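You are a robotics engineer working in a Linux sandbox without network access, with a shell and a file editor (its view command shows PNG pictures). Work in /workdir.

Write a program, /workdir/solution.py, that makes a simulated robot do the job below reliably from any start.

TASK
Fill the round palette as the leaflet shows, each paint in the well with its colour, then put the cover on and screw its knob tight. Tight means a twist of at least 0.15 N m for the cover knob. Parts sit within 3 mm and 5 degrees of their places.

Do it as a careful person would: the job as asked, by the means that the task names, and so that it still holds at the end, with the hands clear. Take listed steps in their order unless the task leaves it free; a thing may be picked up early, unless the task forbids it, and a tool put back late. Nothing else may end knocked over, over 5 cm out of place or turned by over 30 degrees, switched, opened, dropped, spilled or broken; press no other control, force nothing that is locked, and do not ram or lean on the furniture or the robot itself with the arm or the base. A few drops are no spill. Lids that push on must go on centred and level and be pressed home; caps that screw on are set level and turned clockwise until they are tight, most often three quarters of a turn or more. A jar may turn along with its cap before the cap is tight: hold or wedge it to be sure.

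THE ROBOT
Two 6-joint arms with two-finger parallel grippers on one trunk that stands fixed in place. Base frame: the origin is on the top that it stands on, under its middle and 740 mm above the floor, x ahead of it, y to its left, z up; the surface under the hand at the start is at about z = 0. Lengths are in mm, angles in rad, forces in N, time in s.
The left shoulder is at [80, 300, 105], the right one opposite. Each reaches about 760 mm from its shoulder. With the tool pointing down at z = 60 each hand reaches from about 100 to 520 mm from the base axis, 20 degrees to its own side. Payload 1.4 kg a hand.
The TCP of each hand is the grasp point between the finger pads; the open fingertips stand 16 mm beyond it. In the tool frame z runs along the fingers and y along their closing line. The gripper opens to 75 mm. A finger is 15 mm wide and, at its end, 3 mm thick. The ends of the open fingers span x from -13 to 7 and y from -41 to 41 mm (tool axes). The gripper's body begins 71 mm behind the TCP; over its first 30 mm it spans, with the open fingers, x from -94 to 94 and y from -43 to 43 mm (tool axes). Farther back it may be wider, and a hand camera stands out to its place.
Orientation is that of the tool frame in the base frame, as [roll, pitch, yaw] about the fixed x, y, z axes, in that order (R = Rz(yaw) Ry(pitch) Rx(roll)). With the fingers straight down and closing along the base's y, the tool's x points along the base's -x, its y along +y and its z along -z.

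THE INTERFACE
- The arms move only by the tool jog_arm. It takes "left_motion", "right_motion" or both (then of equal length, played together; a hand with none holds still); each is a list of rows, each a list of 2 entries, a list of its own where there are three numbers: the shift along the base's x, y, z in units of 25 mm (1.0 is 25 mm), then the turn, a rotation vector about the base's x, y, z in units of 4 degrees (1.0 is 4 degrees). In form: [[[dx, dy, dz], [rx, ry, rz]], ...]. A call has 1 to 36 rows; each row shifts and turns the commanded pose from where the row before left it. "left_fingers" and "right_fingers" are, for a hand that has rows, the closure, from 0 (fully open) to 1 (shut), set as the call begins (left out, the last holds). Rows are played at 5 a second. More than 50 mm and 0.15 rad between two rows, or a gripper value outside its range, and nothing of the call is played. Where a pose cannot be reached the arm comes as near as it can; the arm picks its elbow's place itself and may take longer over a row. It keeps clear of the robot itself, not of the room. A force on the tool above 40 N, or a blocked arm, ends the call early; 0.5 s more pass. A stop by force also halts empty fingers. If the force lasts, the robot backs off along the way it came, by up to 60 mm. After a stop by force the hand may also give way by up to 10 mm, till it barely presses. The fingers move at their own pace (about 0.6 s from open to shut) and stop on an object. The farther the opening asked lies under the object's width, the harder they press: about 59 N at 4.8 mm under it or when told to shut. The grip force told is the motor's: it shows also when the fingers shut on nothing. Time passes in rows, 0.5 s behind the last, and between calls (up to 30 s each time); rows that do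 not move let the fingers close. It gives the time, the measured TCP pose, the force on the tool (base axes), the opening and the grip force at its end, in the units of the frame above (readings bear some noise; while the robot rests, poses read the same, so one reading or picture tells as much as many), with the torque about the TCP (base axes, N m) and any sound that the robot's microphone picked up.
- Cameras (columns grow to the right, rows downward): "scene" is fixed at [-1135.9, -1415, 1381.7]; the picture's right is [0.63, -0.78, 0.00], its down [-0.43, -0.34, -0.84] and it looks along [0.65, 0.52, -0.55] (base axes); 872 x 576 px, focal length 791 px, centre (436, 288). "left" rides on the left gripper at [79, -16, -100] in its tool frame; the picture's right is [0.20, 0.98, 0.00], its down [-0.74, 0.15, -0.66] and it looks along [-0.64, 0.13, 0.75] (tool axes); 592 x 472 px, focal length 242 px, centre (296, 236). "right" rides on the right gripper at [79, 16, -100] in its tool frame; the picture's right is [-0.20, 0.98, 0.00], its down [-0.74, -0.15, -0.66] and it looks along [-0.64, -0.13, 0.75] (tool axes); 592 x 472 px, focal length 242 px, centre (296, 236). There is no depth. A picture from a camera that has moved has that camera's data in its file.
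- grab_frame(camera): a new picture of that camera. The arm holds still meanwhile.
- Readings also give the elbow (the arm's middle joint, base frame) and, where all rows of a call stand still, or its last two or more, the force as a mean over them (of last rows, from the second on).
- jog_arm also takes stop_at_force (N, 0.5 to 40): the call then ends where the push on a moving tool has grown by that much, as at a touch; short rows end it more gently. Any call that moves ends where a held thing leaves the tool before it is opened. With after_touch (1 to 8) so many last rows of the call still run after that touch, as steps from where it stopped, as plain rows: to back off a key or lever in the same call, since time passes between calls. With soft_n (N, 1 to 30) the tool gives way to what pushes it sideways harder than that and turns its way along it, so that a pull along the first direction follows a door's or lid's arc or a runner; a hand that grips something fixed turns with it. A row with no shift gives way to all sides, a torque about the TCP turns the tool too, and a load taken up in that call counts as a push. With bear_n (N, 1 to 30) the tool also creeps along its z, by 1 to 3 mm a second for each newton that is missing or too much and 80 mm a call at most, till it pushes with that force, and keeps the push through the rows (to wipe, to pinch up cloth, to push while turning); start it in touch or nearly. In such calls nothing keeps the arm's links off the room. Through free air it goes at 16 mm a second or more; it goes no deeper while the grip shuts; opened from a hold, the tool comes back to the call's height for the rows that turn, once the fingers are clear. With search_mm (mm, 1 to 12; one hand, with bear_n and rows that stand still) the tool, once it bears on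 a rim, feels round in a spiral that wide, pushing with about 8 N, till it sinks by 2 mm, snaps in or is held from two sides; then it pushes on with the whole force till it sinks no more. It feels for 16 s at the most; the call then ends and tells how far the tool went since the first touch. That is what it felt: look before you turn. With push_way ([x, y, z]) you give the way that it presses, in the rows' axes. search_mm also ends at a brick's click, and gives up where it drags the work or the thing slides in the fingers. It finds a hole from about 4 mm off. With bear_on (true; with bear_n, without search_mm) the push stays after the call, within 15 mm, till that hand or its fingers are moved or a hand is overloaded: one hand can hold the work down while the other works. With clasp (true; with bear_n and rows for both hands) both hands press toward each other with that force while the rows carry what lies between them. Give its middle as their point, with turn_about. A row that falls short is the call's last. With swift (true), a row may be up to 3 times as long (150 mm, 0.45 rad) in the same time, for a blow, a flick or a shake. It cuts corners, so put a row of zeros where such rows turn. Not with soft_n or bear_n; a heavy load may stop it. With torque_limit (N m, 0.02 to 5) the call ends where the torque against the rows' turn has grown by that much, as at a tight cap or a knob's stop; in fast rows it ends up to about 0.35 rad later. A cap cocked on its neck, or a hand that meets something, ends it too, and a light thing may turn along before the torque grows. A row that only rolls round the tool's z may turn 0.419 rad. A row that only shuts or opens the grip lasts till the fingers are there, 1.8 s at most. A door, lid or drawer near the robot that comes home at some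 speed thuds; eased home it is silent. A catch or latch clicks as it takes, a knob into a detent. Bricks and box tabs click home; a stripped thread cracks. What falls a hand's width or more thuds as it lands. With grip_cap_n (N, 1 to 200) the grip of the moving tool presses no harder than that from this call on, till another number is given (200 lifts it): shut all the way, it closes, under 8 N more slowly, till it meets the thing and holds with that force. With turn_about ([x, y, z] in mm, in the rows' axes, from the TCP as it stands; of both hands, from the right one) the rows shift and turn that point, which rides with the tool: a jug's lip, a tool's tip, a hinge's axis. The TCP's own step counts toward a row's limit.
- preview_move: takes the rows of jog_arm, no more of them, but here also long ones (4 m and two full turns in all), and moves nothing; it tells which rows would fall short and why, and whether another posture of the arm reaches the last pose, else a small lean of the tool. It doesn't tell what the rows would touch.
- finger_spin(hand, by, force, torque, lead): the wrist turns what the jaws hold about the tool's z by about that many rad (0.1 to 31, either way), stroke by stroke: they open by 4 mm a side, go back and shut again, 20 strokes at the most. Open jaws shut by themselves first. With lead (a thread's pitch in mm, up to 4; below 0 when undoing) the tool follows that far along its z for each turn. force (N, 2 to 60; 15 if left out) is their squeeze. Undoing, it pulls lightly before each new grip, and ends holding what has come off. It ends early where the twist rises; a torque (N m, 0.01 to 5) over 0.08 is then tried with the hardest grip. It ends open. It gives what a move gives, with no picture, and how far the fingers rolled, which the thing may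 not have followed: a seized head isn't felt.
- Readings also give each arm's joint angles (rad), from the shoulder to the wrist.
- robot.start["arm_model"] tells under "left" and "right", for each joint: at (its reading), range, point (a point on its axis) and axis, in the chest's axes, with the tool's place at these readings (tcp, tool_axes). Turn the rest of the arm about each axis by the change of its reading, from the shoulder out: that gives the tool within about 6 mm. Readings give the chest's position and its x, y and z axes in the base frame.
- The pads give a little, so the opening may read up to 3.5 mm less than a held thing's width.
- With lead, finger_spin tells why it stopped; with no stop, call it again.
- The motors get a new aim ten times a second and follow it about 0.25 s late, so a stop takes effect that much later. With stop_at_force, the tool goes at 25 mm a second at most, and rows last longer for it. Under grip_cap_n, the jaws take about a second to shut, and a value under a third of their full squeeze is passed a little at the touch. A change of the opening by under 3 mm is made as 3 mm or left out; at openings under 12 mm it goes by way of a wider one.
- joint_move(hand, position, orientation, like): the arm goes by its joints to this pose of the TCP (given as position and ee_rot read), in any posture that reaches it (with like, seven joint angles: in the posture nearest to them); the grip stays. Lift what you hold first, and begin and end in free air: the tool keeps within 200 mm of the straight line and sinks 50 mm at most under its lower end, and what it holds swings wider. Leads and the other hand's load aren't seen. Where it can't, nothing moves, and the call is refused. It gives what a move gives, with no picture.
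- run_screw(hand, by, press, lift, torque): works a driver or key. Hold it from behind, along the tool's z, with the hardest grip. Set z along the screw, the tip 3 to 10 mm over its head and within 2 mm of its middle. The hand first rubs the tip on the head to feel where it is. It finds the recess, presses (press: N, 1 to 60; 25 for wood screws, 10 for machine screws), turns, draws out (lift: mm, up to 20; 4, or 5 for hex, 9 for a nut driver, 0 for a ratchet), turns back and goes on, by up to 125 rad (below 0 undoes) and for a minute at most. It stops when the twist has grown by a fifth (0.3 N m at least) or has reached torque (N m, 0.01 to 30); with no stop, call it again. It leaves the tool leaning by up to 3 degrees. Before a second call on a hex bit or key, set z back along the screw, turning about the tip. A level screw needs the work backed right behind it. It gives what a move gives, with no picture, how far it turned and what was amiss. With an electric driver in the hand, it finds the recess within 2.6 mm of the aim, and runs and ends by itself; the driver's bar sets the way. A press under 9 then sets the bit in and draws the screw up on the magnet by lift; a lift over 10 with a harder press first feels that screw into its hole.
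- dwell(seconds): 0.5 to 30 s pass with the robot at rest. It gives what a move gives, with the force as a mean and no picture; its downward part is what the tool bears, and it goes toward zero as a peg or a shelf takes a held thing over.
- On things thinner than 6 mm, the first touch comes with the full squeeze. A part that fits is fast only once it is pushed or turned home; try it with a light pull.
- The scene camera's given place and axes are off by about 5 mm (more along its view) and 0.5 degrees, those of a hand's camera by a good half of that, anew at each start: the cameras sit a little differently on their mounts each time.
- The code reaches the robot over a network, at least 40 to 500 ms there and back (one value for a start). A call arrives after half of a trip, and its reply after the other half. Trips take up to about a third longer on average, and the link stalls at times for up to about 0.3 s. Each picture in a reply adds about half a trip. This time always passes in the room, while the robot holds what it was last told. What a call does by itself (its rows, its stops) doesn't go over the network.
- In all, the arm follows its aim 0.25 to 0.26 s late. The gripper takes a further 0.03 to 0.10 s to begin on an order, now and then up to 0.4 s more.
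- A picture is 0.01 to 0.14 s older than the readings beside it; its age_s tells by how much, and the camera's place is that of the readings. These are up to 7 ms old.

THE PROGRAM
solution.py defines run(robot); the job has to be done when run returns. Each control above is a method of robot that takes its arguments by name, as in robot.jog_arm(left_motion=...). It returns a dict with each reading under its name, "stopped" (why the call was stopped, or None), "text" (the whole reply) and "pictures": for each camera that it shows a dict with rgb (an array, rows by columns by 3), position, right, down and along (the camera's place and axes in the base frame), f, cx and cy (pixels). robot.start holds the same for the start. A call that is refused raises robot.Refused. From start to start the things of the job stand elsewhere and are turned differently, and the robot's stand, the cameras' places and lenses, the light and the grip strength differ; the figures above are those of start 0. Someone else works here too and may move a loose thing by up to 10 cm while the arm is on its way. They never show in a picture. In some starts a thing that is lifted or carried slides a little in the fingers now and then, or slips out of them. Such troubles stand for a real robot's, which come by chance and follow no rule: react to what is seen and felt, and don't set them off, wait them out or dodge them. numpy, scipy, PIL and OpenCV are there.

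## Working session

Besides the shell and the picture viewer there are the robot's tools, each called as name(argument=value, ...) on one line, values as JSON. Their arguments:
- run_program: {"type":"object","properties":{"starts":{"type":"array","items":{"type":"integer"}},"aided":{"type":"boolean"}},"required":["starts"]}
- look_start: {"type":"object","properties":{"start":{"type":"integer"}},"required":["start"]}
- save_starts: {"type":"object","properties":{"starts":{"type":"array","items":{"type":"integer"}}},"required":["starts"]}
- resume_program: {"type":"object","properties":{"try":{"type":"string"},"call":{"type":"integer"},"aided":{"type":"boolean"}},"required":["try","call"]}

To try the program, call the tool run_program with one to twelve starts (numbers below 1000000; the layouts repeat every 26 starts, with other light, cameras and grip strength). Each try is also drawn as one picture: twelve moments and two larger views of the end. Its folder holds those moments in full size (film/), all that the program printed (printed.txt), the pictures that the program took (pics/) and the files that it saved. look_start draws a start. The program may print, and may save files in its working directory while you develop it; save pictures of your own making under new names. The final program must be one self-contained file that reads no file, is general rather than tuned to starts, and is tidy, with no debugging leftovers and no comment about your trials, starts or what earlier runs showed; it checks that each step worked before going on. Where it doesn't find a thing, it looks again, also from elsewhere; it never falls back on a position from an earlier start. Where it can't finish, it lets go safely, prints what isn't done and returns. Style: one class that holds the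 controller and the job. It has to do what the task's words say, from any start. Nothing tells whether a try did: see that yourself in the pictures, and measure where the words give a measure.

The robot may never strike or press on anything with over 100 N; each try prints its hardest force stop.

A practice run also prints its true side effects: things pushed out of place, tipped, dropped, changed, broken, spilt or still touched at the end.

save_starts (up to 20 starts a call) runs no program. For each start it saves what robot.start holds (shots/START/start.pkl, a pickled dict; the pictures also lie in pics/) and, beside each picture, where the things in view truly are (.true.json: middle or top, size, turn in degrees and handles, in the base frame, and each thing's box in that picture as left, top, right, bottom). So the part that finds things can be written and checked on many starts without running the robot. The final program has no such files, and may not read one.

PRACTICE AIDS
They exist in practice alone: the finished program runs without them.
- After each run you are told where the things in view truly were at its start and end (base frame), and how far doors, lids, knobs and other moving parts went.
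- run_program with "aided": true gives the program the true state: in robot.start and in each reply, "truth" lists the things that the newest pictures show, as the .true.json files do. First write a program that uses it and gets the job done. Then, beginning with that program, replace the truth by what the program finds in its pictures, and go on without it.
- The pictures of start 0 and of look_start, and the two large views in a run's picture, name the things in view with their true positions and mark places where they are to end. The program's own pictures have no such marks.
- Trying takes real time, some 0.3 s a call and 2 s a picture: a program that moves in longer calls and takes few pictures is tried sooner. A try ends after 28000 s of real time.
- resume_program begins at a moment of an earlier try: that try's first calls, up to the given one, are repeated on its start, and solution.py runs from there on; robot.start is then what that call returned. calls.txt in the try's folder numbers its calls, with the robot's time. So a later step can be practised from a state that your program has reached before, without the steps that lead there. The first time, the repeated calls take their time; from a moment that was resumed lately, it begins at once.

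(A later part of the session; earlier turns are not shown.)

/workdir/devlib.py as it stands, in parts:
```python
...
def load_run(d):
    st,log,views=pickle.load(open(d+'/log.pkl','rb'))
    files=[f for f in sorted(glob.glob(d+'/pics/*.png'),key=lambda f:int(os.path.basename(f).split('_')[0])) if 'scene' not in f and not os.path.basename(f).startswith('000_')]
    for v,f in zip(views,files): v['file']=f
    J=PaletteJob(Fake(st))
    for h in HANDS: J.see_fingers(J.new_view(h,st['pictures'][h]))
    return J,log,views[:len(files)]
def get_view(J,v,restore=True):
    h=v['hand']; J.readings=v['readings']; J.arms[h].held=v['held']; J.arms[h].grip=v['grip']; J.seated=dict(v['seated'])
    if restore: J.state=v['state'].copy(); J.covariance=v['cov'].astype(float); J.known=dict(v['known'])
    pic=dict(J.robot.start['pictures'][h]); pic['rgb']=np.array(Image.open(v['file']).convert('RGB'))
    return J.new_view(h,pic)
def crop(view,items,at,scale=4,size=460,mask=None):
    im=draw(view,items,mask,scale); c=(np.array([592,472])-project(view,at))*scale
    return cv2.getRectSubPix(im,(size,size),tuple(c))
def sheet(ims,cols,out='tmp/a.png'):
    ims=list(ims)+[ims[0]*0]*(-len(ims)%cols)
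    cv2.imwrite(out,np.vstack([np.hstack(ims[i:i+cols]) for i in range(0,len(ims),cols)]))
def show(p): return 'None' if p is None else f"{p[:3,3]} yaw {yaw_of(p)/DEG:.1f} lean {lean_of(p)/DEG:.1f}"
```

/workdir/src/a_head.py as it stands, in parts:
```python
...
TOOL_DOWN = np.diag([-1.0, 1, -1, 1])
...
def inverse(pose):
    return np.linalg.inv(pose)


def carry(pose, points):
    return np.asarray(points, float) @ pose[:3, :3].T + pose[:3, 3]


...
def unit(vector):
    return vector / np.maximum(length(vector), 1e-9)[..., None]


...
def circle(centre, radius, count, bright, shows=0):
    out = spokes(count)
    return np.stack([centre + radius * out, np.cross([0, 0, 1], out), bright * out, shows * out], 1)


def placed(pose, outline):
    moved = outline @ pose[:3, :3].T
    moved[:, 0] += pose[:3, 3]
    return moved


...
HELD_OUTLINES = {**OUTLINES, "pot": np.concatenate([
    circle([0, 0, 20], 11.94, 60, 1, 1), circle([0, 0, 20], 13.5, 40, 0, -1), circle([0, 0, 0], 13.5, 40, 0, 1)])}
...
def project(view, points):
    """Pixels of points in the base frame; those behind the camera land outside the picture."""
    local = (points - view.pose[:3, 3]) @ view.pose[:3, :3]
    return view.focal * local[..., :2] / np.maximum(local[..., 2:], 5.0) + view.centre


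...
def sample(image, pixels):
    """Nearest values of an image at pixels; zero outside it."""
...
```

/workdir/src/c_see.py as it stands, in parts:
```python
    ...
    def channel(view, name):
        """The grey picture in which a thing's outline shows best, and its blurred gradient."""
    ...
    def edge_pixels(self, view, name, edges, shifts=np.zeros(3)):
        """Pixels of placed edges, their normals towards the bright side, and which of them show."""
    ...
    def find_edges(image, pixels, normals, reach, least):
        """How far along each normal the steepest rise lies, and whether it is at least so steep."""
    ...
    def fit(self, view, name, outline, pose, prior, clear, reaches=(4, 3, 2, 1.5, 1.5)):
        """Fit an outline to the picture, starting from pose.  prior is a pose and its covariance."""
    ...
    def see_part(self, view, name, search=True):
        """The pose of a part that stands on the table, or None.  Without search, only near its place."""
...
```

```bash
cd /workdir && cat src/d_move.py src/e_plan.py
```

```text
    # ------------------------------------------------------------ moving

    def play(self, hand, path, opening=None, **options):
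        """Run an arm through these joint readings, one a row."""
        arm = self.arms[hand]
        if opening is not None:
            options[hand + "_fingers"] = float(1 - opening / OPEN_WIDTH)
        for first in range(0, len(path), 36):
            knots = [arm.aim, *path[first:first + 36]]
            rows = [[(step[3:] / 25).tolist(), (step[:3] / (4 * DEG)).tolist()]
                    for step in self.steps(hand, knots)]
            self.readings = self.robot.jog_arm(**{hand + "_motion": rows}, **options)
            arm.aim = knots[-1]
            if self.readings["stopped"] or "out of reach" in self.readings["text"]:
                arm.aim = self.read_joints(hand)
                raise Failure(f"the {hand} arm stopped: {self.readings['stopped'] or 'out of reach'}")

    def steps(self, hand, knots):
        poses = [self.chain(hand, joints)[0] for joints in knots]
        return np.array([difference(end, start) for start, end in zip(poses, poses[1:])])

    def paced(self, hand, knots, pace):
        """Rows from the present aim through these joint readings, at most pace apart."""
        knots = np.array([self.arms[hand].aim, *knots])
        steps = self.steps(hand, knots)
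        rows = np.r_[0, np.cumsum(np.maximum(length(steps[:, 3:]) / pace, length(steps[:, :3]) / 0.13))]
        ticks = np.linspace(0, rows[-1], int(rows[-1]) + 2)[1:]
        return list(np.stack([np.interp(ticks, rows, column) for column in knots.T], 1))

    def within_reach(self, hand, tool):
        """The joint readings for a pose in free air, drawn in or leant out as far as it takes."""
        posture = self.posture_of(hand, tool)
        for _ in range(100):
            joints = self.joints_for(hand, self.tool_of(hand, posture))
            if joints is not None:
                return joints
            posture[5] *= 0.998
            posture -= [0, 2, 0, 0, 0, 0] if posture[1] > 300 else [0, 1, 0, 0.008, 0, 0]
        raise Failure(f"the {hand} arm can't reach where it has to")

    def aim_at(self, hand, tool):
        joints = self.joints_for(hand, tool)
        if joints is None:
            raise Failure(f"the {hand} arm can't reach where it has to")
        return joints

    @staticmethod
    def shaken(path, widths):
        """The path with a quick to and fro of so many friction bands, which frees the joints."""
        signs = (-1) ** np.arange(len(widths))
        return list(path + np.outer(signs * widths, FRICTION_BAND * [1, 1, -1, 1, 1, 1]))

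    def settle(self, hand, tool, rows=14):
        """Go straight to a pose nearby, and come to rest exactly there."""
        arm, joints = self.arms[hand], self.aim_at(hand, tool)
        shake = self.shaken(joints, np.linspace(2.6, 0.4, rows))
        self.play(hand, self.paced(hand, [joints], 15) + shake + [joints])
        arm.aim = joints + 0.6 * (self.read_joints(hand) - joints)

    def lift(self, hand, height):
        """Raise the tool straight up."""
        tool = self.tool_pose(hand)
        knots = [self.within_reach(hand, raised(tool, z)) for z in np.linspace(0, height, 6)[1:]]
        self.play(hand, self.paced(hand, knots, 12))

    def set_fingers(self, hand, opening):
        self.play(hand, [self.arms[hand].aim] * 3, opening)

    def travel(self, hand, goal, opening=None):
        """Go to a pose in free air: over all that stands about, and swinging close to the base."""
        arm = self.arms[hand]
        start, end = self.posture_of(hand, self.tool_pose(hand)), self.posture_of(hand, goal)
        postures = np.linspace(start, end, 41)
        swung = np.abs(postures[:, :1] - [start[0], end[0]])
        postures[:, 1] = np.minimum(postures[:, 1], ([start[1], end[1]] - 600 * swung).max(1).clip(330))
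        tools = np.array([self.tool_of(hand, posture) for posture in postures])
        underside = np.array([[0, -40, TIP_Z], [0, 40, TIP_Z]])
        floor = np.full(len(tools), POST_Z + 14)
        if arm.held:
            underside = carry(arm.grip, RADIUS[kind_of(arm.held)] * spokes(12))
            if arm.held != "cover":
                floor[length(tools[:, :2, 3] - self.known["palette"][:2, 3]) > 66] = 48
        lowest = np.array([carry(tool, underside)[:, 2].min() for tool in tools])
        way = np.r_[0, np.cumsum(length(np.diff(tools[:, :2, 3], axis=0)) + abs(end[5] - start[5]))]
        floor = (floor - np.abs(way - way[:, None])).max(1)
        floor = np.minimum(floor, np.minimum(lowest[0] + 3 * way, lowest[-1] + 3 * (way[-1] - way)))
        knots = [self.within_reach(hand, raised(tool, max(rise, 0)))
                 for tool, rise in zip(tools, floor - lowest)]
        self.play(hand, self.paced(hand, knots, 25 if arm.held else 35), opening)

    def lookout(self, hand, swing, radius, lean=0.0, roll=0.0):
        """A pose high above the table; swing and roll are in degrees towards the other arm."""
        side = DEG if hand == "right" else -DEG
        return self.tool_of(hand, [side * swing, radius, 185, -lean * DEG, 0, side * roll])

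    def take_turn(self, hand):
        """Get the other arm out of this one's way."""
        if self.working != hand:
            other = HANDS[1 - HANDS.index(hand)]
            self.travel(other, self.lookout(other, -15, 240))
            self.working = hand

    # ------------------------------------------------------------ planning

    def can_work(self, hand, tool, rise=24):
        """Whether an arm reaches a pose with something to spare, and the pose above it."""
        return all(self.joints_for(hand, raised(tool, z), 0.03) is not None for z in (0, rise))

    def clear_of_robot(self, hand, tool):
        """Whether the arm can go to a pose without meeting the robot's own body."""
        if length(tool[:2, 3] - self.arms[hand].base[:2]) > 240 and length(tool[:2, 3]) > 200:
            return True
        self.take_turn(hand)
        knots = self.paced(hand, np.linspace(self.arms[hand].aim, self.aim_at(hand, tool), 12), 45)
        rows = [[(step[3:] / 25).tolist(), (step[:3] / (4 * DEG)).tolist()]
                for step in self.steps(hand, [self.arms[hand].aim, *knots[::-2][::-1]])]
        return f"{hand} hand would fall short" not in self.robot.preview_move(**{hand + "_motion": rows})

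    def room(self, name, tool):
        """How far the open gripper at this pose stays from the things round the named part."""
        hulls = gripper_hulls(WIDTH[kind_of(name)] + 22) + [cylinder(20, -130, -90) + [79, 0, 0]]
        points = carry(tool, np.concatenate(hulls))
        gaps = [25.0, points[:, 2].min() + 10]
        for other, pose in self.known.items():
            if other != name and other not in self.seated:
                top = {"palette": 32, "cover": 19}.get(other, 20)
                gaps.append(np.hypot(gap_to(other, pose, points).clip(0), (points[:, 2] - top).clip(0)).min())
        return min(gaps)

    def seat_turns(self, name, hold):
        """The turns about its axis at which a part held so may be fitted, the best first."""
        if name in PANS:
            return [0.0]
        if name in POTS:
            yaws = np.array([0, 180, 12, -12, 168, 192]) * DEG
        else:
            swing = self.posture_of("right", self.known["palette"] @ hold_of(name, 0))[0]
            yaws = swing - yaw_of(self.known["palette"]) + np.array([0, 30, -30, 60, -60, 90, -90]) * DEG
        return yaws - yaw_of(hold @ TOOL_DOWN)

    def seat_for(self, name, hold):
        """The pose in the palette's frame at which the right hand can fit a part held so, or None."""
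        rise = clearing_z(name) - seat_of(name)[2, 3] - 5
        for turn in self.seat_turns(name, hold):
            seat = seat_of(name) @ upright(0, 0, 0, turn)
            if self.can_work("right", self.known["palette"] @ seat @ hold, rise):
                return seat
        return None

    def holds(self, hand, name, pose, slants):
        """The ways in which a hand can grip a part at pose, each with what it costs."""
        turns = np.array([-90, 90] if name in PANS else range(0, 360, 15)) * DEG
        found = []
        for turn, (tilt, sway) in itertools.product(turns, slants):
            hold = hold_of(name, turn, tilt * DEG, sway * DEG)
            if self.can_work(hand, pose @ hold):
                room, roll = self.room(name, pose @ hold), self.posture_of(hand, pose @ hold)[5]
                if room > 2:
                    found.append((abs(tilt) + 3 * abs(sway) + 4 * abs(roll) + 150 / room, hand, hold))
        return found

    def fitting_holds(self, name, pose):
        """The holds from which the right hand can go on to fit the part, the best first."""
        found = sorted(self.holds("right", name, pose, [(0, 0)]), key=lambda way: way[0])
        return (hold for _, _, hold in found if self.seat_for(name, hold) is not None)

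    def free_spot(self, hand, name, hold):
        """Where a hand can set down a part held so, for the right hand to take and fit it; or None."""
        spots = grid(240, 20) + [200, -140, 0]
        gaps = np.min([gap_to(other, pose, spots) for other, pose in self.known.items()
                       if other != name and other not in self.seated], 0) - RADIUS[kind_of(name)]
        reach = length(spots[:, :2] - self.arms["right"].base[:2])
        usable = (gaps > 4) & (reach > 210) & (spots[:, 0] > 170) & (spots[:, 0] < 345)
        costs = 600 / gaps.clip(1, 40) + np.abs(reach - 330) / 6 + length(spots - self.known[name][:3, 3]) / 30
        turns = np.arange(0, 360, 15) * DEG
        for spot in spots[usable][np.argsort(costs[usable])]:
            ways = []
            for pose in (upright(*spot, turn) for turn in turns):
                if self.can_work(hand, pose @ hold) and self.room(name, pose @ hold) > 6:
                    ways.append((abs(self.posture_of(hand, pose @ hold)[5]), pose))
            for _, pose in sorted(ways, key=lambda way: way[0])[:None if name in PANS else 1]:
                if all(next(self.fitting_holds(name, pose @ upright(0, 0, 0, turn)), None) is not None
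                       for turn in (0, -0.15, 0.15)):
                    return pose
        return None

    def plan_grip(self, name):
        """Which hand is to take a part and how, and whether it can then be fitted at once."""
        pose = self.known[name]
        for hold in itertools.islice(self.fitting_holds(name, pose), 8):
            if self.clear_of_robot("right", pose @ hold):
                return "right", hold, True
        sways = (0, -6, 6, -12, 12) if name in PANS else (0,)
        slants = list(itertools.product(range(-40, 41, 8), sways))
        ways = [way for hand in HANDS for way in self.holds(hand, name, pose, slants)]
        for _, hand, hold in sorted(ways, key=lambda way: way[0])[:60]:
            if self.clear_of_robot(hand, pose @ hold) and self.free_spot(hand, name, hold) is not None:
                return hand, hold, False
        raise Failure("there is no way to take it and bring it to its seat")
```

```bash
cd /workdir && cat src/f_job.py src/z_dev.py src/z_exp3.py; cat build.sh mk.sh; cat devlib.py dev17.py
```

```text
    # ------------------------------------------------------------ the job

    def survey(self, wanted):
        """Look round the table until the wanted things are found."""
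        lookouts = [("right", swing, radius, lean) for swing, radius, lean in (
            (25, 300, 0), (45, 230, 10), (0, 250, 10), (-35, 230, 10), (-20, 330, 0), (-70, 200, 0),
            (-110, 190, 0), (60, 330, 0), (85, 200, 0))]
        lookouts += [("left", swing, radius, lean) for swing, radius, lean in (
            (10, 300, 15), (35, 330, 15), (55, 300, 5), (30, 200, 0), (-10, 220, 0))]
        for hand, *lookout in lookouts:
            missing = [name for name in wanted if name not in self.known]
            if any((name in PANS or name == "knob") == (hand == "left") for name in missing):
                self.take_turn(hand)
                self.travel(hand, self.lookout(hand, *lookout), None if self.arms[hand].held else OPEN_WIDTH)
                self.see_all(self.look(hand), missing)

    def pick(self, hand, name, hold):
        """Take a part from the table.  Tells whether it lay where it was expected."""
        arm, width, pose = self.arms[hand], WIDTH[kind_of(name)], self.known[name]
        self.take_turn(hand)
        self.travel(hand, raised(pose @ hold, 36), width + 22)
        for height in (36, 20, 0, 0, 0):
            if height < 36:
                self.settle(hand, raised(pose @ hold, height), 8 if height else 12)
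            view = self.look(hand)
            if height == 36:
                self.see_all(view, [name])
            seen = self.see_part(view, name)
            if seen is None:
                del self.known[name]
                return False
            if length((seen - pose)[:2, 3]) > 25:
                return False
            pose = upright(*seen[:3, 3], yaw_of(seen if name in PANS else pose))
            error = difference(view.tool, pose @ hold)
            if height == 0 and length(error[3:5]) < 1.5 and abs(error[5]) < 1.0:
                break
        arm.held, arm.grip = name, inverse(view.tool) @ pose
        arm.grip[1, 3] = 0
        self.set_fingers(hand, 0)
        if abs(self.readings[hand + "_grip_width"] - width) > 5:
            raise Failure("the fingers did not close on it")
        self.lift(hand, 30)
        if not self.see_load(self.look(hand)):
            raise Failure("it is not in the fingers")
        return True

    def release(self, hand, gap):
        arm = self.arms[hand]
        self.set_fingers(hand, WIDTH[kind_of(arm.held)] + 2 * gap)
        arm.held = None

    def set_down(self, hand):
        """Put the held part on a free spot where the right hand can take it."""
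        arm = self.arms[hand]
        name = arm.held
        spot = self.free_spot(hand, name, inverse(arm.grip))
        if spot is None:
            raise Failure("there is no free spot for it")
        self.travel(hand, raised(spot @ inverse(arm.grip), 34))
        view = self.look(hand)
        self.see_all(view)
        self.see_load(view)
        self.settle(hand, raised(spot @ inverse(arm.grip), 0.5), 6)
        self.release(hand, 8)
        self.known[name] = spot
        self.lift(hand, 30)

    def fetch(self, name):
        """Get a part into the right hand, held so that it can be fitted."""
        for _ in range(6):
            self.survey(["palette", name])
            if name not in self.known or "palette" not in self.known:
                raise Failure("it is nowhere to be seen")
            hand, hold, ready = self.plan_grip(name)
            if self.pick(hand, name, hold):
                if ready:
                    return
                self.set_down(hand)
        raise Failure("it could not be taken")

    def over_seat(self, seat, z):
        """The tool pose that holds the right hand's part over a seat, with its foot at z."""
        return raised(self.known["palette"] @ seat, z - seat[2, 3]) @ inverse(self.arms["right"].grip)

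    def sight(self):
        """Look at the palette and the held part.  Tells whether the palette is where it was."""
        view, before = self.look("right"), self.known["palette"]
        seen = self.see_palette(view)
        if not self.see_load(view):
            raise Failure("it is no longer in the fingers")
        if seen is None:
            del self.known["palette"]
        return seen is not None and length((seen - before)[:2, 3]) < 10

    def approach(self, name):
        """Bring the held part to just above its seat.  Gives the seat."""
        for _ in range(4):
            self.survey(["palette"])
            if "palette" not in self.known:
                raise Failure("the palette is nowhere to be seen")
            seat = self.seat_for(name, inverse(self.arms["right"].grip))
            if seat is None:
                raise Failure("its seat is out of reach")
            self.travel("right", self.over_seat(seat, clearing_z(name)))
            if self.sight():
                self.settle("right", self.over_seat(seat, MOUTH_Z[kind_of(name)] + 6), 10)
                if self.sight():
                    return seat
                self.lift("right", clearing_z(name) - MOUTH_Z[kind_of(name)])
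        raise Failure("the palette does not stay in its place")

    def load_z(self):
        return (self.tool_pose("right") @ self.arms["right"].grip)[2, 3]

    def shake_down(self, seat, z, width):
        """Lower the held part to z, shaking it so that it finds its way in."""
        end = self.aim_at("right", self.over_seat(seat, z))
        path = np.linspace(self.arms["right"].aim, end, max(round((self.load_z() - z) / 1.0), 2))
        widths = np.r_[np.full(len(path), width), np.linspace(width, 0.3, 6)]
        self.play("right", self.shaken(np.vstack([path, [end] * 6]), widths))

    def gauge_depth(self, z):
        """The held part rests with its foot at z: that tells how far it is from the camera."""
        arm, view = self.arms["right"], self.look("right")
        palette = self.see_palette(view)
        if palette is not None and self.see_load(view):
            part = view.tool @ arm.grip
            ray = carry(part, [0, 0, HEIGHT[kind_of(arm.held)]]) - view.pose[:3, 3]
            excess = (inverse(palette) @ part)[2, 3] - z
            self.note("gauge", excess, (inverse(palette @ seat_of(arm.held)) @ part)[:3, 3])
            if 1 < abs(excess) < 7:
                arm.grip = inverse(view.tool) @ frame(-ray * excess / ray[2]) @ part

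    def insert(self, name):
        """Lower the held part into its seat, feeling round for it if it sits up on the edge."""
        seat, mouth = self.approach(name), MOUTH_Z[kind_of(name)]
        for attempt, offset in enumerate(np.vstack([np.zeros((2, 3)), 1.6 * spokes(6)])):
            aim = seat @ frame(offset + ([-0.6, 0, 0] if name in PANS else 0))
            self.shake_down(aim, mouth - 11, 2.3 if attempt else 1.6)
            self.note("insert", attempt, "z", self.load_z(), self.readings["right_contact_force"])
            if self.load_z() < mouth - 5:
                return seat
            self.gauge_depth(mouth - 0.5)
            self.lift("right", 16)
            self.settle("right", self.over_seat(seat, mouth + 6), 8)
            if not self.sight():
                seat = self.approach(name)
        raise Failure("it does not go into its seat")

    def fit_part(self, name):
        """Put a paint or the cover into its place, and check that it sits there."""
        self.fetch(name)
        seat = self.insert(name)
        if name == "cover":
            self.shake_down(seat, RIM_Z - 3, 1.2)
        self.release("right", 4)
        self.seated[name] = seat
        del self.known[name]
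        self.lift("right", 30)
        ok = self.see_seated(self.look("right"), name)
        self.note("seated", name, ok, self.last_fit and self.last_fit.quality, self.last_error)
        if name in POTS:
            self.lift("right", 36)

    def begin(self):
        self.working = None
        for hand in HANDS:
            picture = self.readings["pictures"][hand]
            self.see_fingers(self.new_view(hand, picture))
            self.see_all(self.new_view(hand, picture), THINGS)
        self.survey(THINGS)


import pickle, time
np.set_printoptions(suppress=True, linewidth=170, precision=2)
def tname(n): return {'palette':'round palette','cover':'palette cover','knob':'cover knob'}.get(n) or f"{n} paint {kind_of(n)}"
class Spy:
    def __init__(s, robot):
        s.robot, s.start, s.Refused, s.n, s.truth, s.log = robot, robot.start, robot.Refused, 0, {}, []
    def __getattr__(s, name):
        def call(**kw):
            r = getattr(s.robot, name)(**kw); s.n += 1
            for t in r.get('truth') or []: s.truth[t['name']] = t
            s.log.append((s.n, name, kw, {k: v for k, v in r.items() if k != 'pictures'}))
            return r
        return call
    def where(s, n):
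        t = s.truth.get(tname(n))
        return None if t is None else upright(*t['centre'][:2], t['foot_top_z'][0], (t['yaw'] + (90 if n == 'palette' else 0)) * DEG)
def show(p): return 'None' if p is None else f"{p[:3,3]} yaw {yaw_of(p)/DEG:.1f} lean {lean_of(p)/DEG:.1f}"
def showd(d): return f"rot {d[:3]/DEG} pos {d[3:]}"
class Dev(PaletteJob):
    def note(s, *a): print(f"[{s.robot.n} t={s.readings['time']:.0f}]", *a, flush=True)
    def see_load(s, view):
        before = s.arms[view.hand].grip; s.slid = False; ok = super().see_load(view); a = s.arms[view.hand]
        s.note('load', a.held, ok, showd(difference(a.grip, before)), 'q %.2f' % (s.last_fit.quality if s.last_fit else -1), 'w', view.width, 'SLID' if s.slid else '')
        return ok
    def plan_grip(s, name):
        t = time.time(); r = super().plan_grip(name)
        s.note('plan', name, r[0], r[2], show(r[1] @ TOOL_DOWN), 'at', show(s.known[name]), '%.1fs' % (time.time() - t)); return r
    def settle(s, hand, tool, rows=14):
        super().settle(hand, tool, rows); s.note('settle', showd(difference(s.tool_pose(hand), tool)))
    def look(s, hand):
        v = super().look(hand)
        s.views.append(dict(n=s.robot.n, hand=hand, readings={k: x for k, x in s.readings.items() if k != 'pictures'}, state=s.state.copy(), cov=s.covariance.astype(np.float32), known=dict(s.known), seated=dict(s.seated), held=s.arms[hand].held, grip=s.arms[hand].grip))
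        return v
    def dump(s):
        pickle.dump((s.robot.start, s.robot.log, s.views), open('log.pkl', 'wb'))
    views = []
    last_error = None
    def checkpoint(s, tag):
        s.robot.dwell(seconds=0.5)
        pickle.dump({k: v for k, v in s.__dict__.items() if k not in ('robot', 'views', 'last_fit')}, open(f'cp_{tag}.pkl', 'wb'))
        s.note('checkpoint', tag)
def resumed(robot, path):
    J = Dev.__new__(Dev); J.__dict__.update(pickle.load(open(path, 'rb'))); J.robot = Spy(robot); J.robot.start = None
    return J
def run(robot):
    spy = Spy(robot); J = Dev(spy)
    try:
        J.begin()
        for name in PARTS[:-1]:
            if name == 'cover': J.checkpoint('cover')
            J.fit_part(name)
        J.fetch('knob'); J.checkpoint('knob')
        seat = J.approach('knob')
        J.shake_down(seat, 62, 1.6); J.note('knob z', J.load_z(), J.readings['right_contact_force']); J.sight()
        J.checkpoint('spin')
    finally:
        J.dump()
#!/bin/bash
cd /workdir; cat src/[a-y]_*.py > core.py
#!/bin/bash
cd /workdir; ./build.sh; cat core.py src/z_dev.py src/z_$1.py > solution.py; python3 -c "import solution"
import pickle,json,importlib,numpy as np,cv2
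from core import *
import core
np.set_printoptions(suppress=True,linewidth=170,precision=2)
class Fake:
    def __init__(s,st): s.start=st
def tname(n): return {'palette':'round palette','cover':'palette cover','knob':'cover knob'}.get(n) or f"{n} paint {kind_of(n)}"
def truth(T,n):
    for t in T:
        if t['name']==tname(n): return upright(*t['centre'][:2],t['foot_top_z'][0],(t['yaw']+(90 if n=='palette' else 0))*DEG)
def draw(view,items,mask=None,scale=2):
    im=np.clip(view.rgb*1.2,0,255).astype(np.uint8)
    if mask is not None: im[mask==0,2]=120
    im=cv2.resize(im,None,fx=scale,fy=scale,interpolation=cv2.INTER_CUBIC)
    for outline,pose in items:
        px,n,sh=PaletteJob.edge_pixels(PaletteJob,view,'pot',placed(pose,outline))
        for p in px[sh]:
            if np.abs(p).max()<2000: cv2.circle(im,tuple(int(v) for v in p*scale),1,(0,255,0),-1)
    return np.ascontiguousarray(im[::-1,::-1,::-1])
import glob,os
from PIL import Image
def load_run(d):
    st,log,views=pickle.load(open(d+'/log.pkl','rb'))
    files=[f for f in sorted(glob.glob(d+'/pics/*.png'),key=lambda f:int(os.path.basename(f).split('_')[0])) if 'scene' not in f and not os.path.basename(f).startswith('000_')]
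    for v,f in zip(views,files): v['file']=f
    J=PaletteJob(Fake(st))
    for h in HANDS: J.see_fingers(J.new_view(h,st['pictures'][h]))
    return J,log,views[:len(files)]
def get_view(J,v,restore=True):
    h=v['hand']; J.readings=v['readings']; J.arms[h].held=v['held']; J.arms[h].grip=v['grip']; J.seated=dict(v['seated'])
    if restore: J.state=v['state'].copy(); J.covariance=v['cov'].astype(float); J.known=dict(v['known'])
    pic=dict(J.robot.start['pictures'][h]); pic['rgb']=np.array(Image.open(v['file']).convert('RGB'))
    return J.new_view(h,pic)
def crop(view,items,at,scale=4,size=460,mask=None):
    im=draw(view,items,mask,scale); c=(np.array([592,472])-project(view,at))*scale
    return cv2.getRectSubPix(im,(size,size),tuple(c))
def sheet(ims,cols,out='tmp/a.png'):
    ims=list(ims)+[ims[0]*0]*(-len(ims)%cols)
    cv2.imwrite(out,np.vstack([np.hstack(ims[i:i+cols]) for i in range(0,len(ims),cols)]))
def show(p): return 'None' if p is None else f"{p[:3,3]} yaw {yaw_of(p)/DEG:.1f} lean {lean_of(p)/DEG:.1f}"
from devlib import *
import sys
J,log,vs=load_run(sys.argv[1]); ims=[]; names=sys.argv[2:]
for k,w in enumerate(vs):
    if w['held'] and (not names or w['held'] in names):
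        first=not vs[k-1]['held']
        if not first: w['grip']=J.arms[w['hand']].grip
        v=get_view(J,w); a=J.arms[v.hand]; J.slid=False; g=a.grip; ok=J.see_load(v)
        print(w['n'],w['held'],'*' if first else ' ',ok,'%.2f'%J.last_fit.quality,difference(a.grip,g)*[57,57,57,1,1,1],'SLID' if J.slid else '')
        if kind_of(w['held'])!='pan' or J.slid: ims.append(crop(v,[(HELD_OUTLINES[kind_of(w['held'])],v.tool@a.grip)],v.tool[:3,3]-[0,0,8],3 if w['held'] in PANS else 4,360))
sheet(ims[:20],5)
```

View /workdir/start0/pics/000_scene.png

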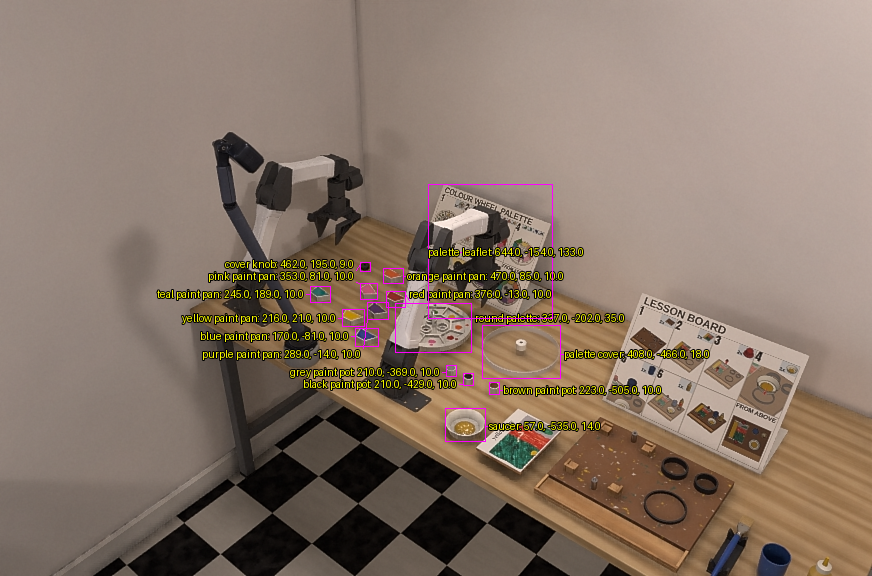

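```bash
cd /workdir && ls runs runs/009_start0 && python3 dev17.py runs/009_start0 2>&1 | tail -70; cat shots/0/pics/000_scene.true.json | head -60
```

```text
runs:
003_start0
004_start0
005_start1
005_start13
005_start20
005_start4
006_start13
006_start4
007_start0
008_start0
009_start0

runs/009_start0:
calls.txt
cp_cover.pkl
film
film.png
log.pkl
pics
printed.txt
solution.py
27 black * True 0.83 [ 0.05 -0.11 -0.   -0.06 -0.27  0.  ] 
29 black   True 0.85 [ 0.5   0.91 -0.   -2.38 -0.94  4.7 ] SLID
31 black   True 0.96 [ 0.01  0.   -0.   -0.01 -0.11  0.01] 
46 grey * True 0.77 [ 0.03 -0.03  0.   -0.04 -0.49  0.01] 
48 grey   True 0.75 [ 0.06  0.03  0.    0.08 -0.08  0.01] 
50 grey   True 0.78 [ 0.01  6.37  0.01  6.08  0.47 -5.05] SLID
64 brown * True 0.79 [ 0.09 -0.14  0.   -0.04 -0.5  -0.  ] 
66 brown   True 0.91 [ 0.11 -0.24 -0.01 -0.15 -0.02 -0.  ] 
68 brown   True 0.82 [ 0.14 -0.17  0.01 -0.03 -0.11  0.  ] 
87 pink * True 0.98 [ 0.01 -0.29  0.05 -0.11  0.42 -0.06] 
89 pink   True 0.98 [ 0.04 -0.2   0.11 -0.03 -0.06 -0.04] 
106 pink * True 1.00 [ 0.04 -0.32  0.15 -0.09 -0.43 -0.05] 
108 pink   True 0.88 [ 0.04 -0.11  0.11 -0.06  0.03 -0.01] 
110 pink   True 0.91 [ 0.05 -0.07 -0.06 -0.02 -0.03 -0.02] 
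123 red * True 1.00 [-0.08  0.06  0.07 -0.06 -0.29 -0.  ] 
125 red   True 1.00 [-0.07  0.03  0.01  0.06  0.01 -0.01] 
127 red   True 1.00 [ 0.02 -0.02 -0.08 -0.02 -0.01 -0.02] 
143 orange * True 1.00 [ 0.05  0.04  0.05 -0.01 -0.12  0.  ] 
145 orange   True 1.00 [ 0.13  0.14  0.12  0.16 -0.06  0.02] 
162 orange * True 1.00 [ 0.05 -0.18  0.08  0.25 -0.16 -0.05] 
164 orange   True 1.00 [-0.02  0.03 -0.28  0.14  0.02 -0.02] 
166 orange   True 1.00 [ 0.02 -0.03 -0.01 -0.05  0.03 -0.03] 
179 yellow * True 0.84 [ 0.04 -0.31  0.63 -0.17 -0.25 -0.04] 
181 yellow   True 0.84 [ 0.03 -0.25  0.05 -0.14  0.03 -0.03] 
183 yellow   True 0.84 [ 0.06 -0.14 -0.11 -0.1  -0.02 -0.02] 
196 green * True 0.88 [-0.    0.31 -0.68 -0.03  0.08  0.05] 
198 green   True 0.76 [-0.02  0.13  0.16  0.04 -0.06  0.02] 
200 green   True 0.71 [ 0.01  0.07  0.    0.05 -0.01  0.02] 
215 teal * True 0.85 [-0.03 -0.21  0.18  0.08  0.17 -0.05] 
217 teal   True 0.76 [ 0.01 -0.11  0.02  0.11 -0.   -0.02] 
231 teal * True 0.71 [ 0.   -0.02  0.17  0.29 -0.51 -0.  ] 
233 teal   True 0.91 [ 0.04 -0.21 -0.11 -0.18 -0.02 -0.03] 
235 teal   True 0.97 [-0.01 -0.15  0.08 -0.1  -0.   -0.02] 
252 blue * True 0.77 [ 1.95 -1.01  0.52  1.67 -0.73 -2.93] SLID
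254 blue   True 0.76 [-0.   -0.    0.15 -0.01 -0.07 -0.01] 
268 blue * True 0.71 [-0.02 -0.02  0.29  1.03 -0.48 -0.  ] 
270 blue   True 0.98 [-0.07 -0.09 -0.07 -0.12  0.07 -0.01] 
272 blue   True 0.98 [-0.07 -0.1   0.02 -0.03  0.03 -0.01] 
285 purple * True 0.91 [-0.   -0.16 -0.09 -0.06 -0.49 -0.04] 
287 purple   True 0.93 [ 0.62 -2.46  0.43 -0.58 -0.24 -1.64] SLID
299 purple * True 0.78 [-0.01 -0.27  0.13 -0.04 -0.56 -0.05] 
301 purple   True 0.98 [ 0.05 -0.17 -0.33  0.22  0.06 -0.02] 
303 purple   True 0.98 [ 0.03 -0.09  0.02 -0.01 -0.01 -0.01] 
317 cover * True 0.79 [ 0.31 -0.63  0.   -2.06 -0.55  1.89] SLID
319 cover   True 0.79 [ 0.01 -0.01  0.   -0.06 -0.16 -0.  ] 
321 cover   True 0.79 [0.02 0.01 0.01 0.07 0.05 0.01] 
325 cover   True 0.79 [-0.    0.01  0.    0.    0.04  0.  ] 
329 cover   True 0.80 [-0.    0.01  0.    0.02  0.02  0.01] 
333 cover   True 0.80 [-0.    0.01  0.   -0.   -0.02  0.01] 
337 cover   True 0.77 [0.   0.01 0.   0.03 0.05 0.01] 
341 cover   True 0.84 [ 0.    0.02  0.01  0.01 -0.    0.01] 
345 cover   True 0.77 [ 0.   -0.   -0.   -0.02 -0.    0.01] 
349 cover   True 0.80 [0.   0.01 0.   0.01 0.01 0.01] 
353 cover   True 0.86 [ 0.67  0.35  0.    0.82 -0.21  2.3 ] SLID
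{"time_s": 0.0, "things": [{"name": "round palette", "centre": [337.0, -202.0, 35.0], "size": [226.0, 226.0, 70.0], "yaw": -99.0, "tilt": 0, "foot_top_z": [0.0, 70.0], "box": [395, 303, 471, 352]}, {"name": "blue paint pan", "centre": [170.0, -81.0, 10.0], "size": [39.0, 72.0, 20.0], "yaw": -1.0, "tilt": 0, "foot_top_z": [0.0, 20.0], "box": [355, 328, 378, 346]}, {"name": "red paint pan", "centre": [376.0, -13.0, 10.0], "size": [39.0, 72.0, 20.0], "yaw": -1.0, "tilt": 0, "foot_top_z": [0.0, 20.0], "box": [386, 291, 405, 307]}, {"name": "green paint pan", "centre": [473.0, -15.0, 10.0], "size": [39.0, 72.0, 20.0], "yaw": 12.0, "tilt": 0, "foot_top_z": [0.0, 20.0]}, {"name": "yellow paint pan", "centre": [216.0, 21.0, 10.0], "size": [39.0, 72.0, 20.0], "yaw": 1.0, "tilt": 0, "foot_top_z": [0.0, 20.0], "box": [342, 309, 364, 326]}, {"name": "purple paint pan", "centre": [289.0, -14.0, 10.0], "size": [39.0, 72.0, 20.0], "yaw": -13.0, "tilt": 0, "foot_top_z": [0.0, 20.0], "box": [367, 302, 388, 319]}, {"name": "orange paint pan", "centre": [470.0, 85.0, 10.0], "size": [39.0, 72.0, 20.0], "yaw": -5.0, "tilt": 0, "foot_top_z": [0.0, 20.0], "box": [383, 268, 403, 283]}, {"name": "teal paint pan", "centre": [245.0, 189.0, 10.0], "size": [39.0, 72.0, 20.0], "yaw": -12.0, "tilt": 0, "foot_top_z": [0.0, 20.0], "box": [310, 286, 330, 302]}, {"name": "pink paint pan", "centre": [353.0, 81.0, 10.0], "size": [39.0, 72.0, 20.0], "yaw": -27.0, "tilt": 0, "foot_top_z": [0.0, 20.0], "box": [360, 283, 377, 299]}, {"name": "grey paint pot", "centre": [210.0, -369.0, 10.0], "size": [27.0, 27.0, 20.0], "yaw": -91.0, "tilt": 0, "foot_top_z": [0.0, 20.0], "box": [446, 365, 456, 376]}, {"name": "black paint pot", "centre": [210.0, -429.0, 10.0], "size": [27.0, 27.0, 20.0], "yaw": -61.0, "tilt": 0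, "foot_top_z": [0.0, 20.0], "box": [463, 373, 473, 385]}, {"name": "brown paint pot", "centre": [223.0, -505.0, 10.0], "size": [27.0, 27.0, 20.0], "yaw": -103.0, "tilt": 0, "foot_top_z": [0.0, 20.0], "box": [489, 382, 499, 394]}, {"name": "palette cover", "centre": [408.0, -466.0, 18.0], "size": [222.0, 222.0, 37.0], "yaw": -92.0, "tilt": 0, "foot_top_z": [0.0, 37.0], "box": [482, 325, 560, 378]}, {"name": "cover knob", "centre": [462.0, 195.0, 9.0], "size": [32.0, 32.0, 17.0], "yaw": -96.0, "tilt": 0, "foot_top_z": [0.0, 17.0], "box": [360, 262, 370, 271]}, {"name": "palette leaflet", "centre": [644.0, -154.0, 133.0], "size": [420.0, 193.0, 265.0], "yaw": -92.0, "tilt": 0, "foot_top_z": [0.0, 265.0], "box": [428, 184, 552, 318]}, {"name": "saucer", "centre": [57.0, -535.0, 14.0], "size": [100.0, 100.0, 27.0], "yaw": -90.0, "tilt": 0, "foot_top_z": [0.0, 27.0], "box": [445, 408, 485, 441]}]}
```

```bash
cd /workdir && cat > dev18.py <<'EOF'
from devlib import *
import sys
J,log,vs=load_run('runs/009_start0'); ims=[]
for k,w in enumerate(vs):
    if 309<=w['n']<=321:
        v=get_view(J,w); a=J.arms[v.hand]
        if not w['held']:
            p=J.see_part(v,'cover'); print(w['n'],show(p),J.last_fit.quality, 'raw',show(J.last_fit.pose), 'tool', show(v.tool@TOOL_DOWN)); 
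            g=inverse(v.tool)@p; pose=p
        else:
            if not vs[k-1]['held']: g[1,3]=0
            pose=v.tool@g
        ims.append(crop(v,[(HELD_OUTLINES['cover'],pose)],carry(pose,[0,0,30]),5,480))
        ims.append(crop(v,[],carry(pose,[0,0,30]),5,480))
sheet(ims[2:14],4)
EOF
python3 dev18.py
```

```text
310 [ 400.78 -468.05    0.08] yaw -1.2 lean 0.1 0.9571428571428572 raw [ 401.27 -468.51   -0.7 ] yaw -1.2 lean 0.7 tool [ 402.51 -462.6    77.4 ] yaw -30.8 lean 0.8
312 [ 400.73 -467.95    0.06] yaw -0.1 lean 0.1 0.9428571428571428 raw [ 401.18 -468.9    -0.75] yaw 0.0 lean 1.6 tool [ 400.71 -466.78   57.19] yaw -31.4 lean 0.4
314 [ 400.96 -467.2    -0.13] yaw 0.1 lean 0.1 0.7714285714285715 raw [ 401.9  -468.41   -2.19] yaw -0.1 lean 0.8 tool [ 399.46 -466.39   37.17] yaw -31.4 lean 0.4
```

View /workdir/tmp/a.png

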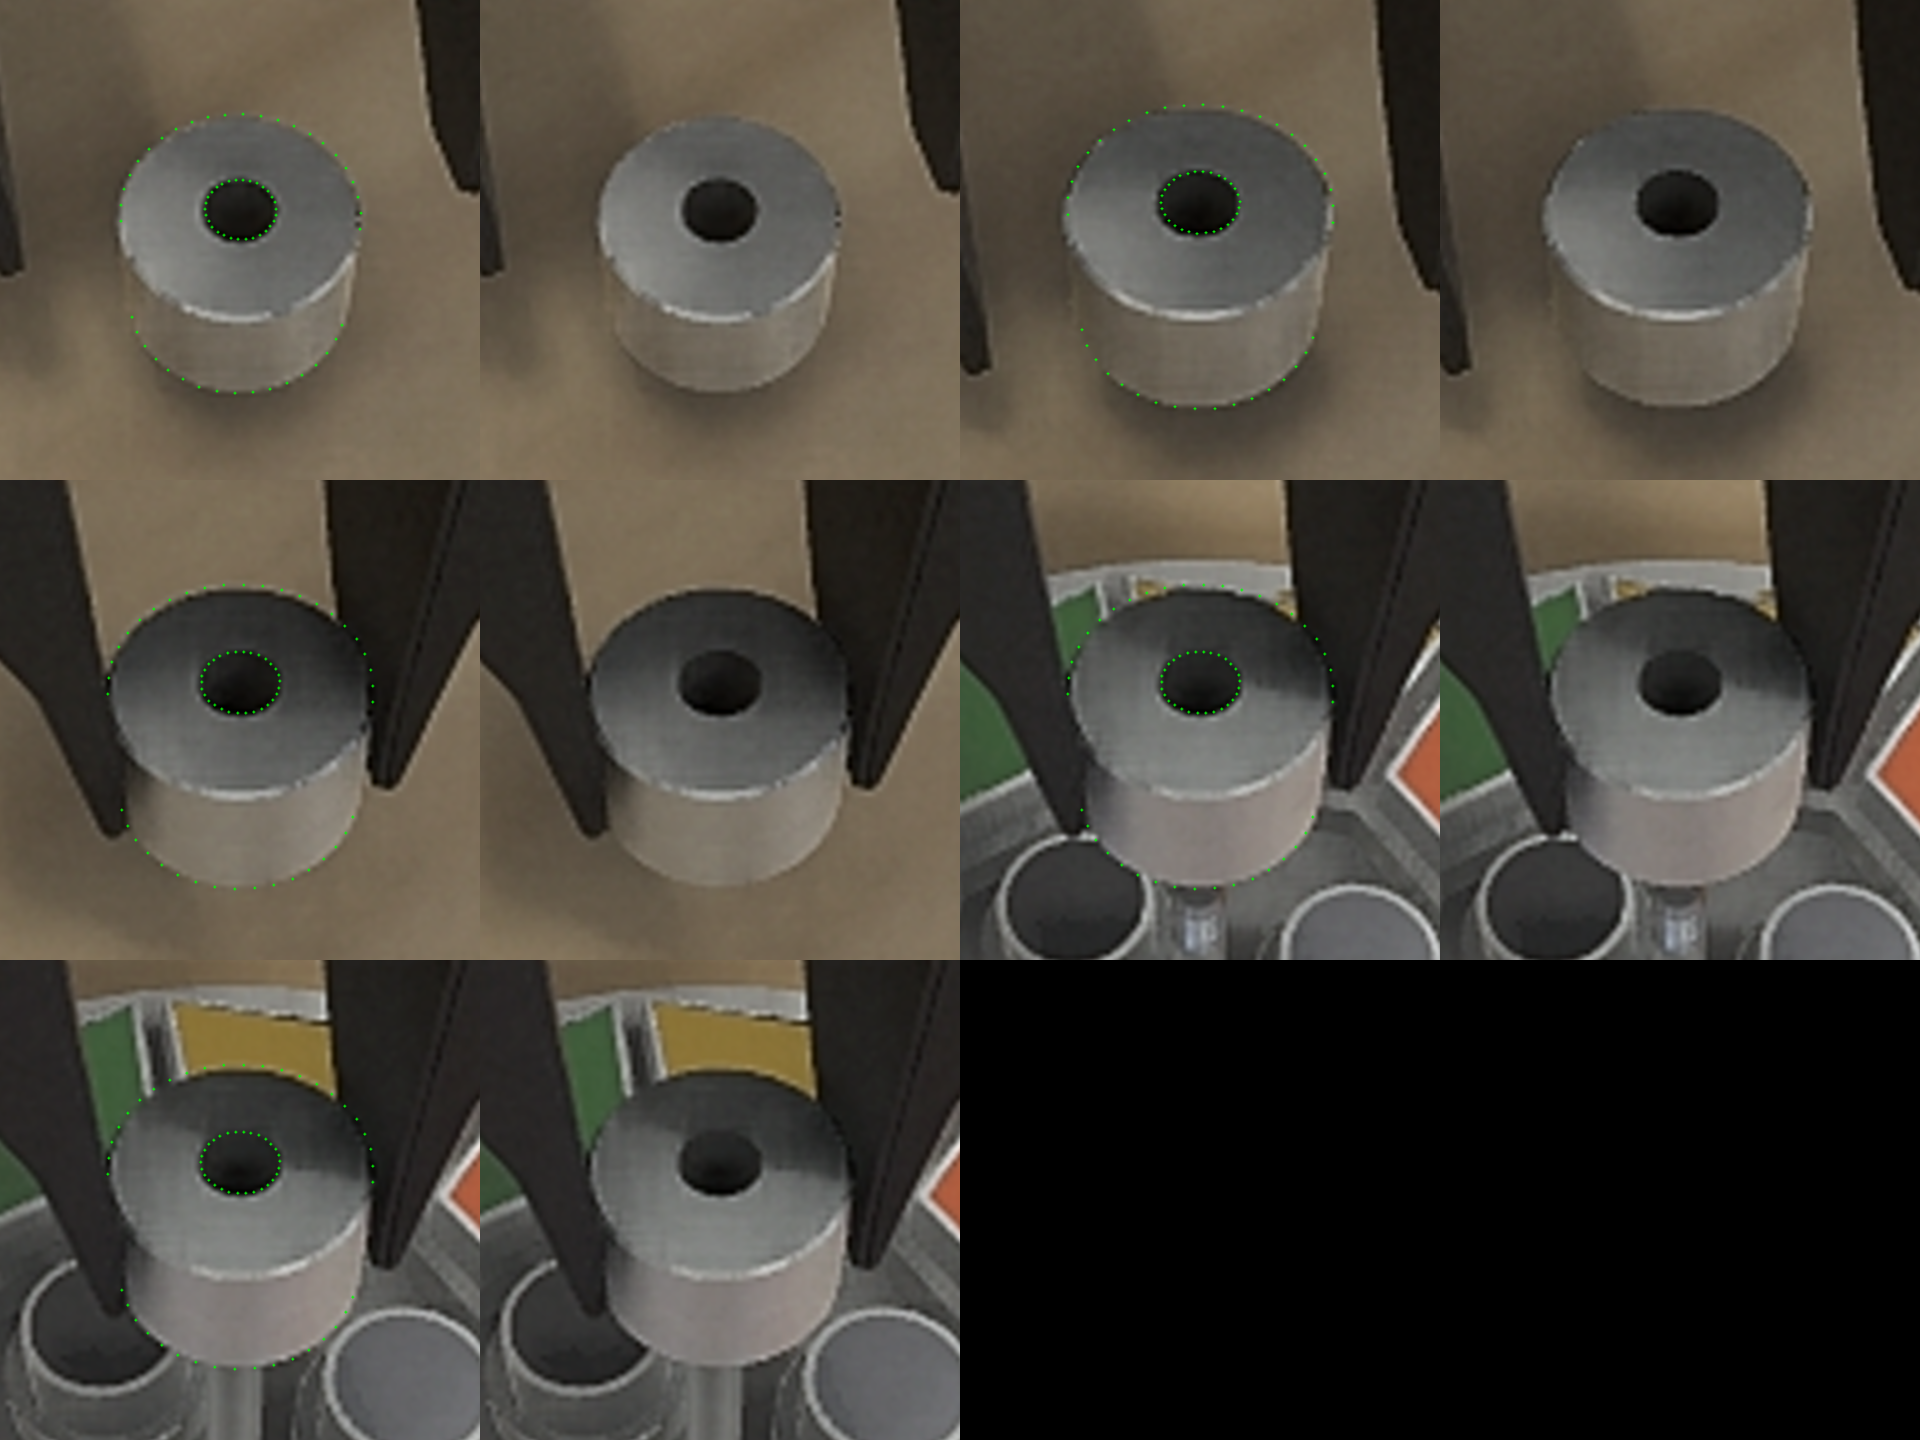

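```bash
cd /workdir && cat > dev19.py <<'EOF'
from devlib import *
import sys
J,log,vs=load_run('runs/009_start0'); ims=[]
for k,w in enumerate(vs):
    if 309<=w['n']<=341:
        v=get_view(J,w); a=J.arms[v.hand]
        if not w['held']:
            p=J.see_part(v,'cover'); g=inverse(v.tool)@p; pose=p
        else:
            if not vs[k-1]['held']: g[1,3]=0
            pose=v.tool@g
        # centre by the bore only
        f=J.fit(v,'cover',circle([0,0,37],4.35,30,1),pose,(pose,np.diag([1e-4,1e-4,1e-4,2,2,1e-3])**2),v.clear)
        pose=f.pose; out=[]
        for o in (circle([0,0,37],4.35,30,1),circle([0,0,37],14.7,40,0,-1),circle([0,0,17],14.7,40,0,1)):
            e=placed(pose,o); px,n,sh=J.edge_pixels(v,'cover',e); u=sh&(sample(v.clear,px)>0)
            off,sharp=J.find_edges(J.channel(v,'cover')[0],px[u],n[u],2,1.5)
            radial=unit((e[u,0]-pose[:3,3])*[1,1,0]); s=((project(v,e[u,0]+radial*.1)-px[u])*n[u]).sum(1)/.1
            d=(off/s)[sharp]; out.append('%5.2f(%4.2f,%d)'%(np.median(d),np.median(np.abs(d-np.median(d))),len(d)))
        print(w['n'],*out)
EOF
python3 dev19.py
```

```text
310  0.21(0.05,30) -0.14(0.15,22) -0.24(0.13,18)
312  0.19(0.09,30) -0.04(0.12,23) -0.48(0.13,17)
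314  0.17(0.11,30) -0.20(0.23,23) -0.51(0.22,16)
317  0.24(0.19,30) -0.32(0.10,11) -0.67(0.07,14)
319  0.23(0.20,30) -0.28(0.07,12) -0.49(0.22,14)
321  0.22(0.20,30) -0.27(0.11,12) -0.58(0.14,14)
325  0.24(0.21,30) -0.29(0.14,11) -0.55(0.19,14)
329  0.20(0.16,30) -0.34(0.08,10) -0.56(0.14,13)
333  0.21(0.15,30) -0.35(0.10,9) -0.54(0.14,13)
337  0.20(0.19,30) -0.34(0.12,11) -0.53(0.15,14)
341  0.24(0.16,30) -0.33(0.07,11) -0.48(0.15,14)
```

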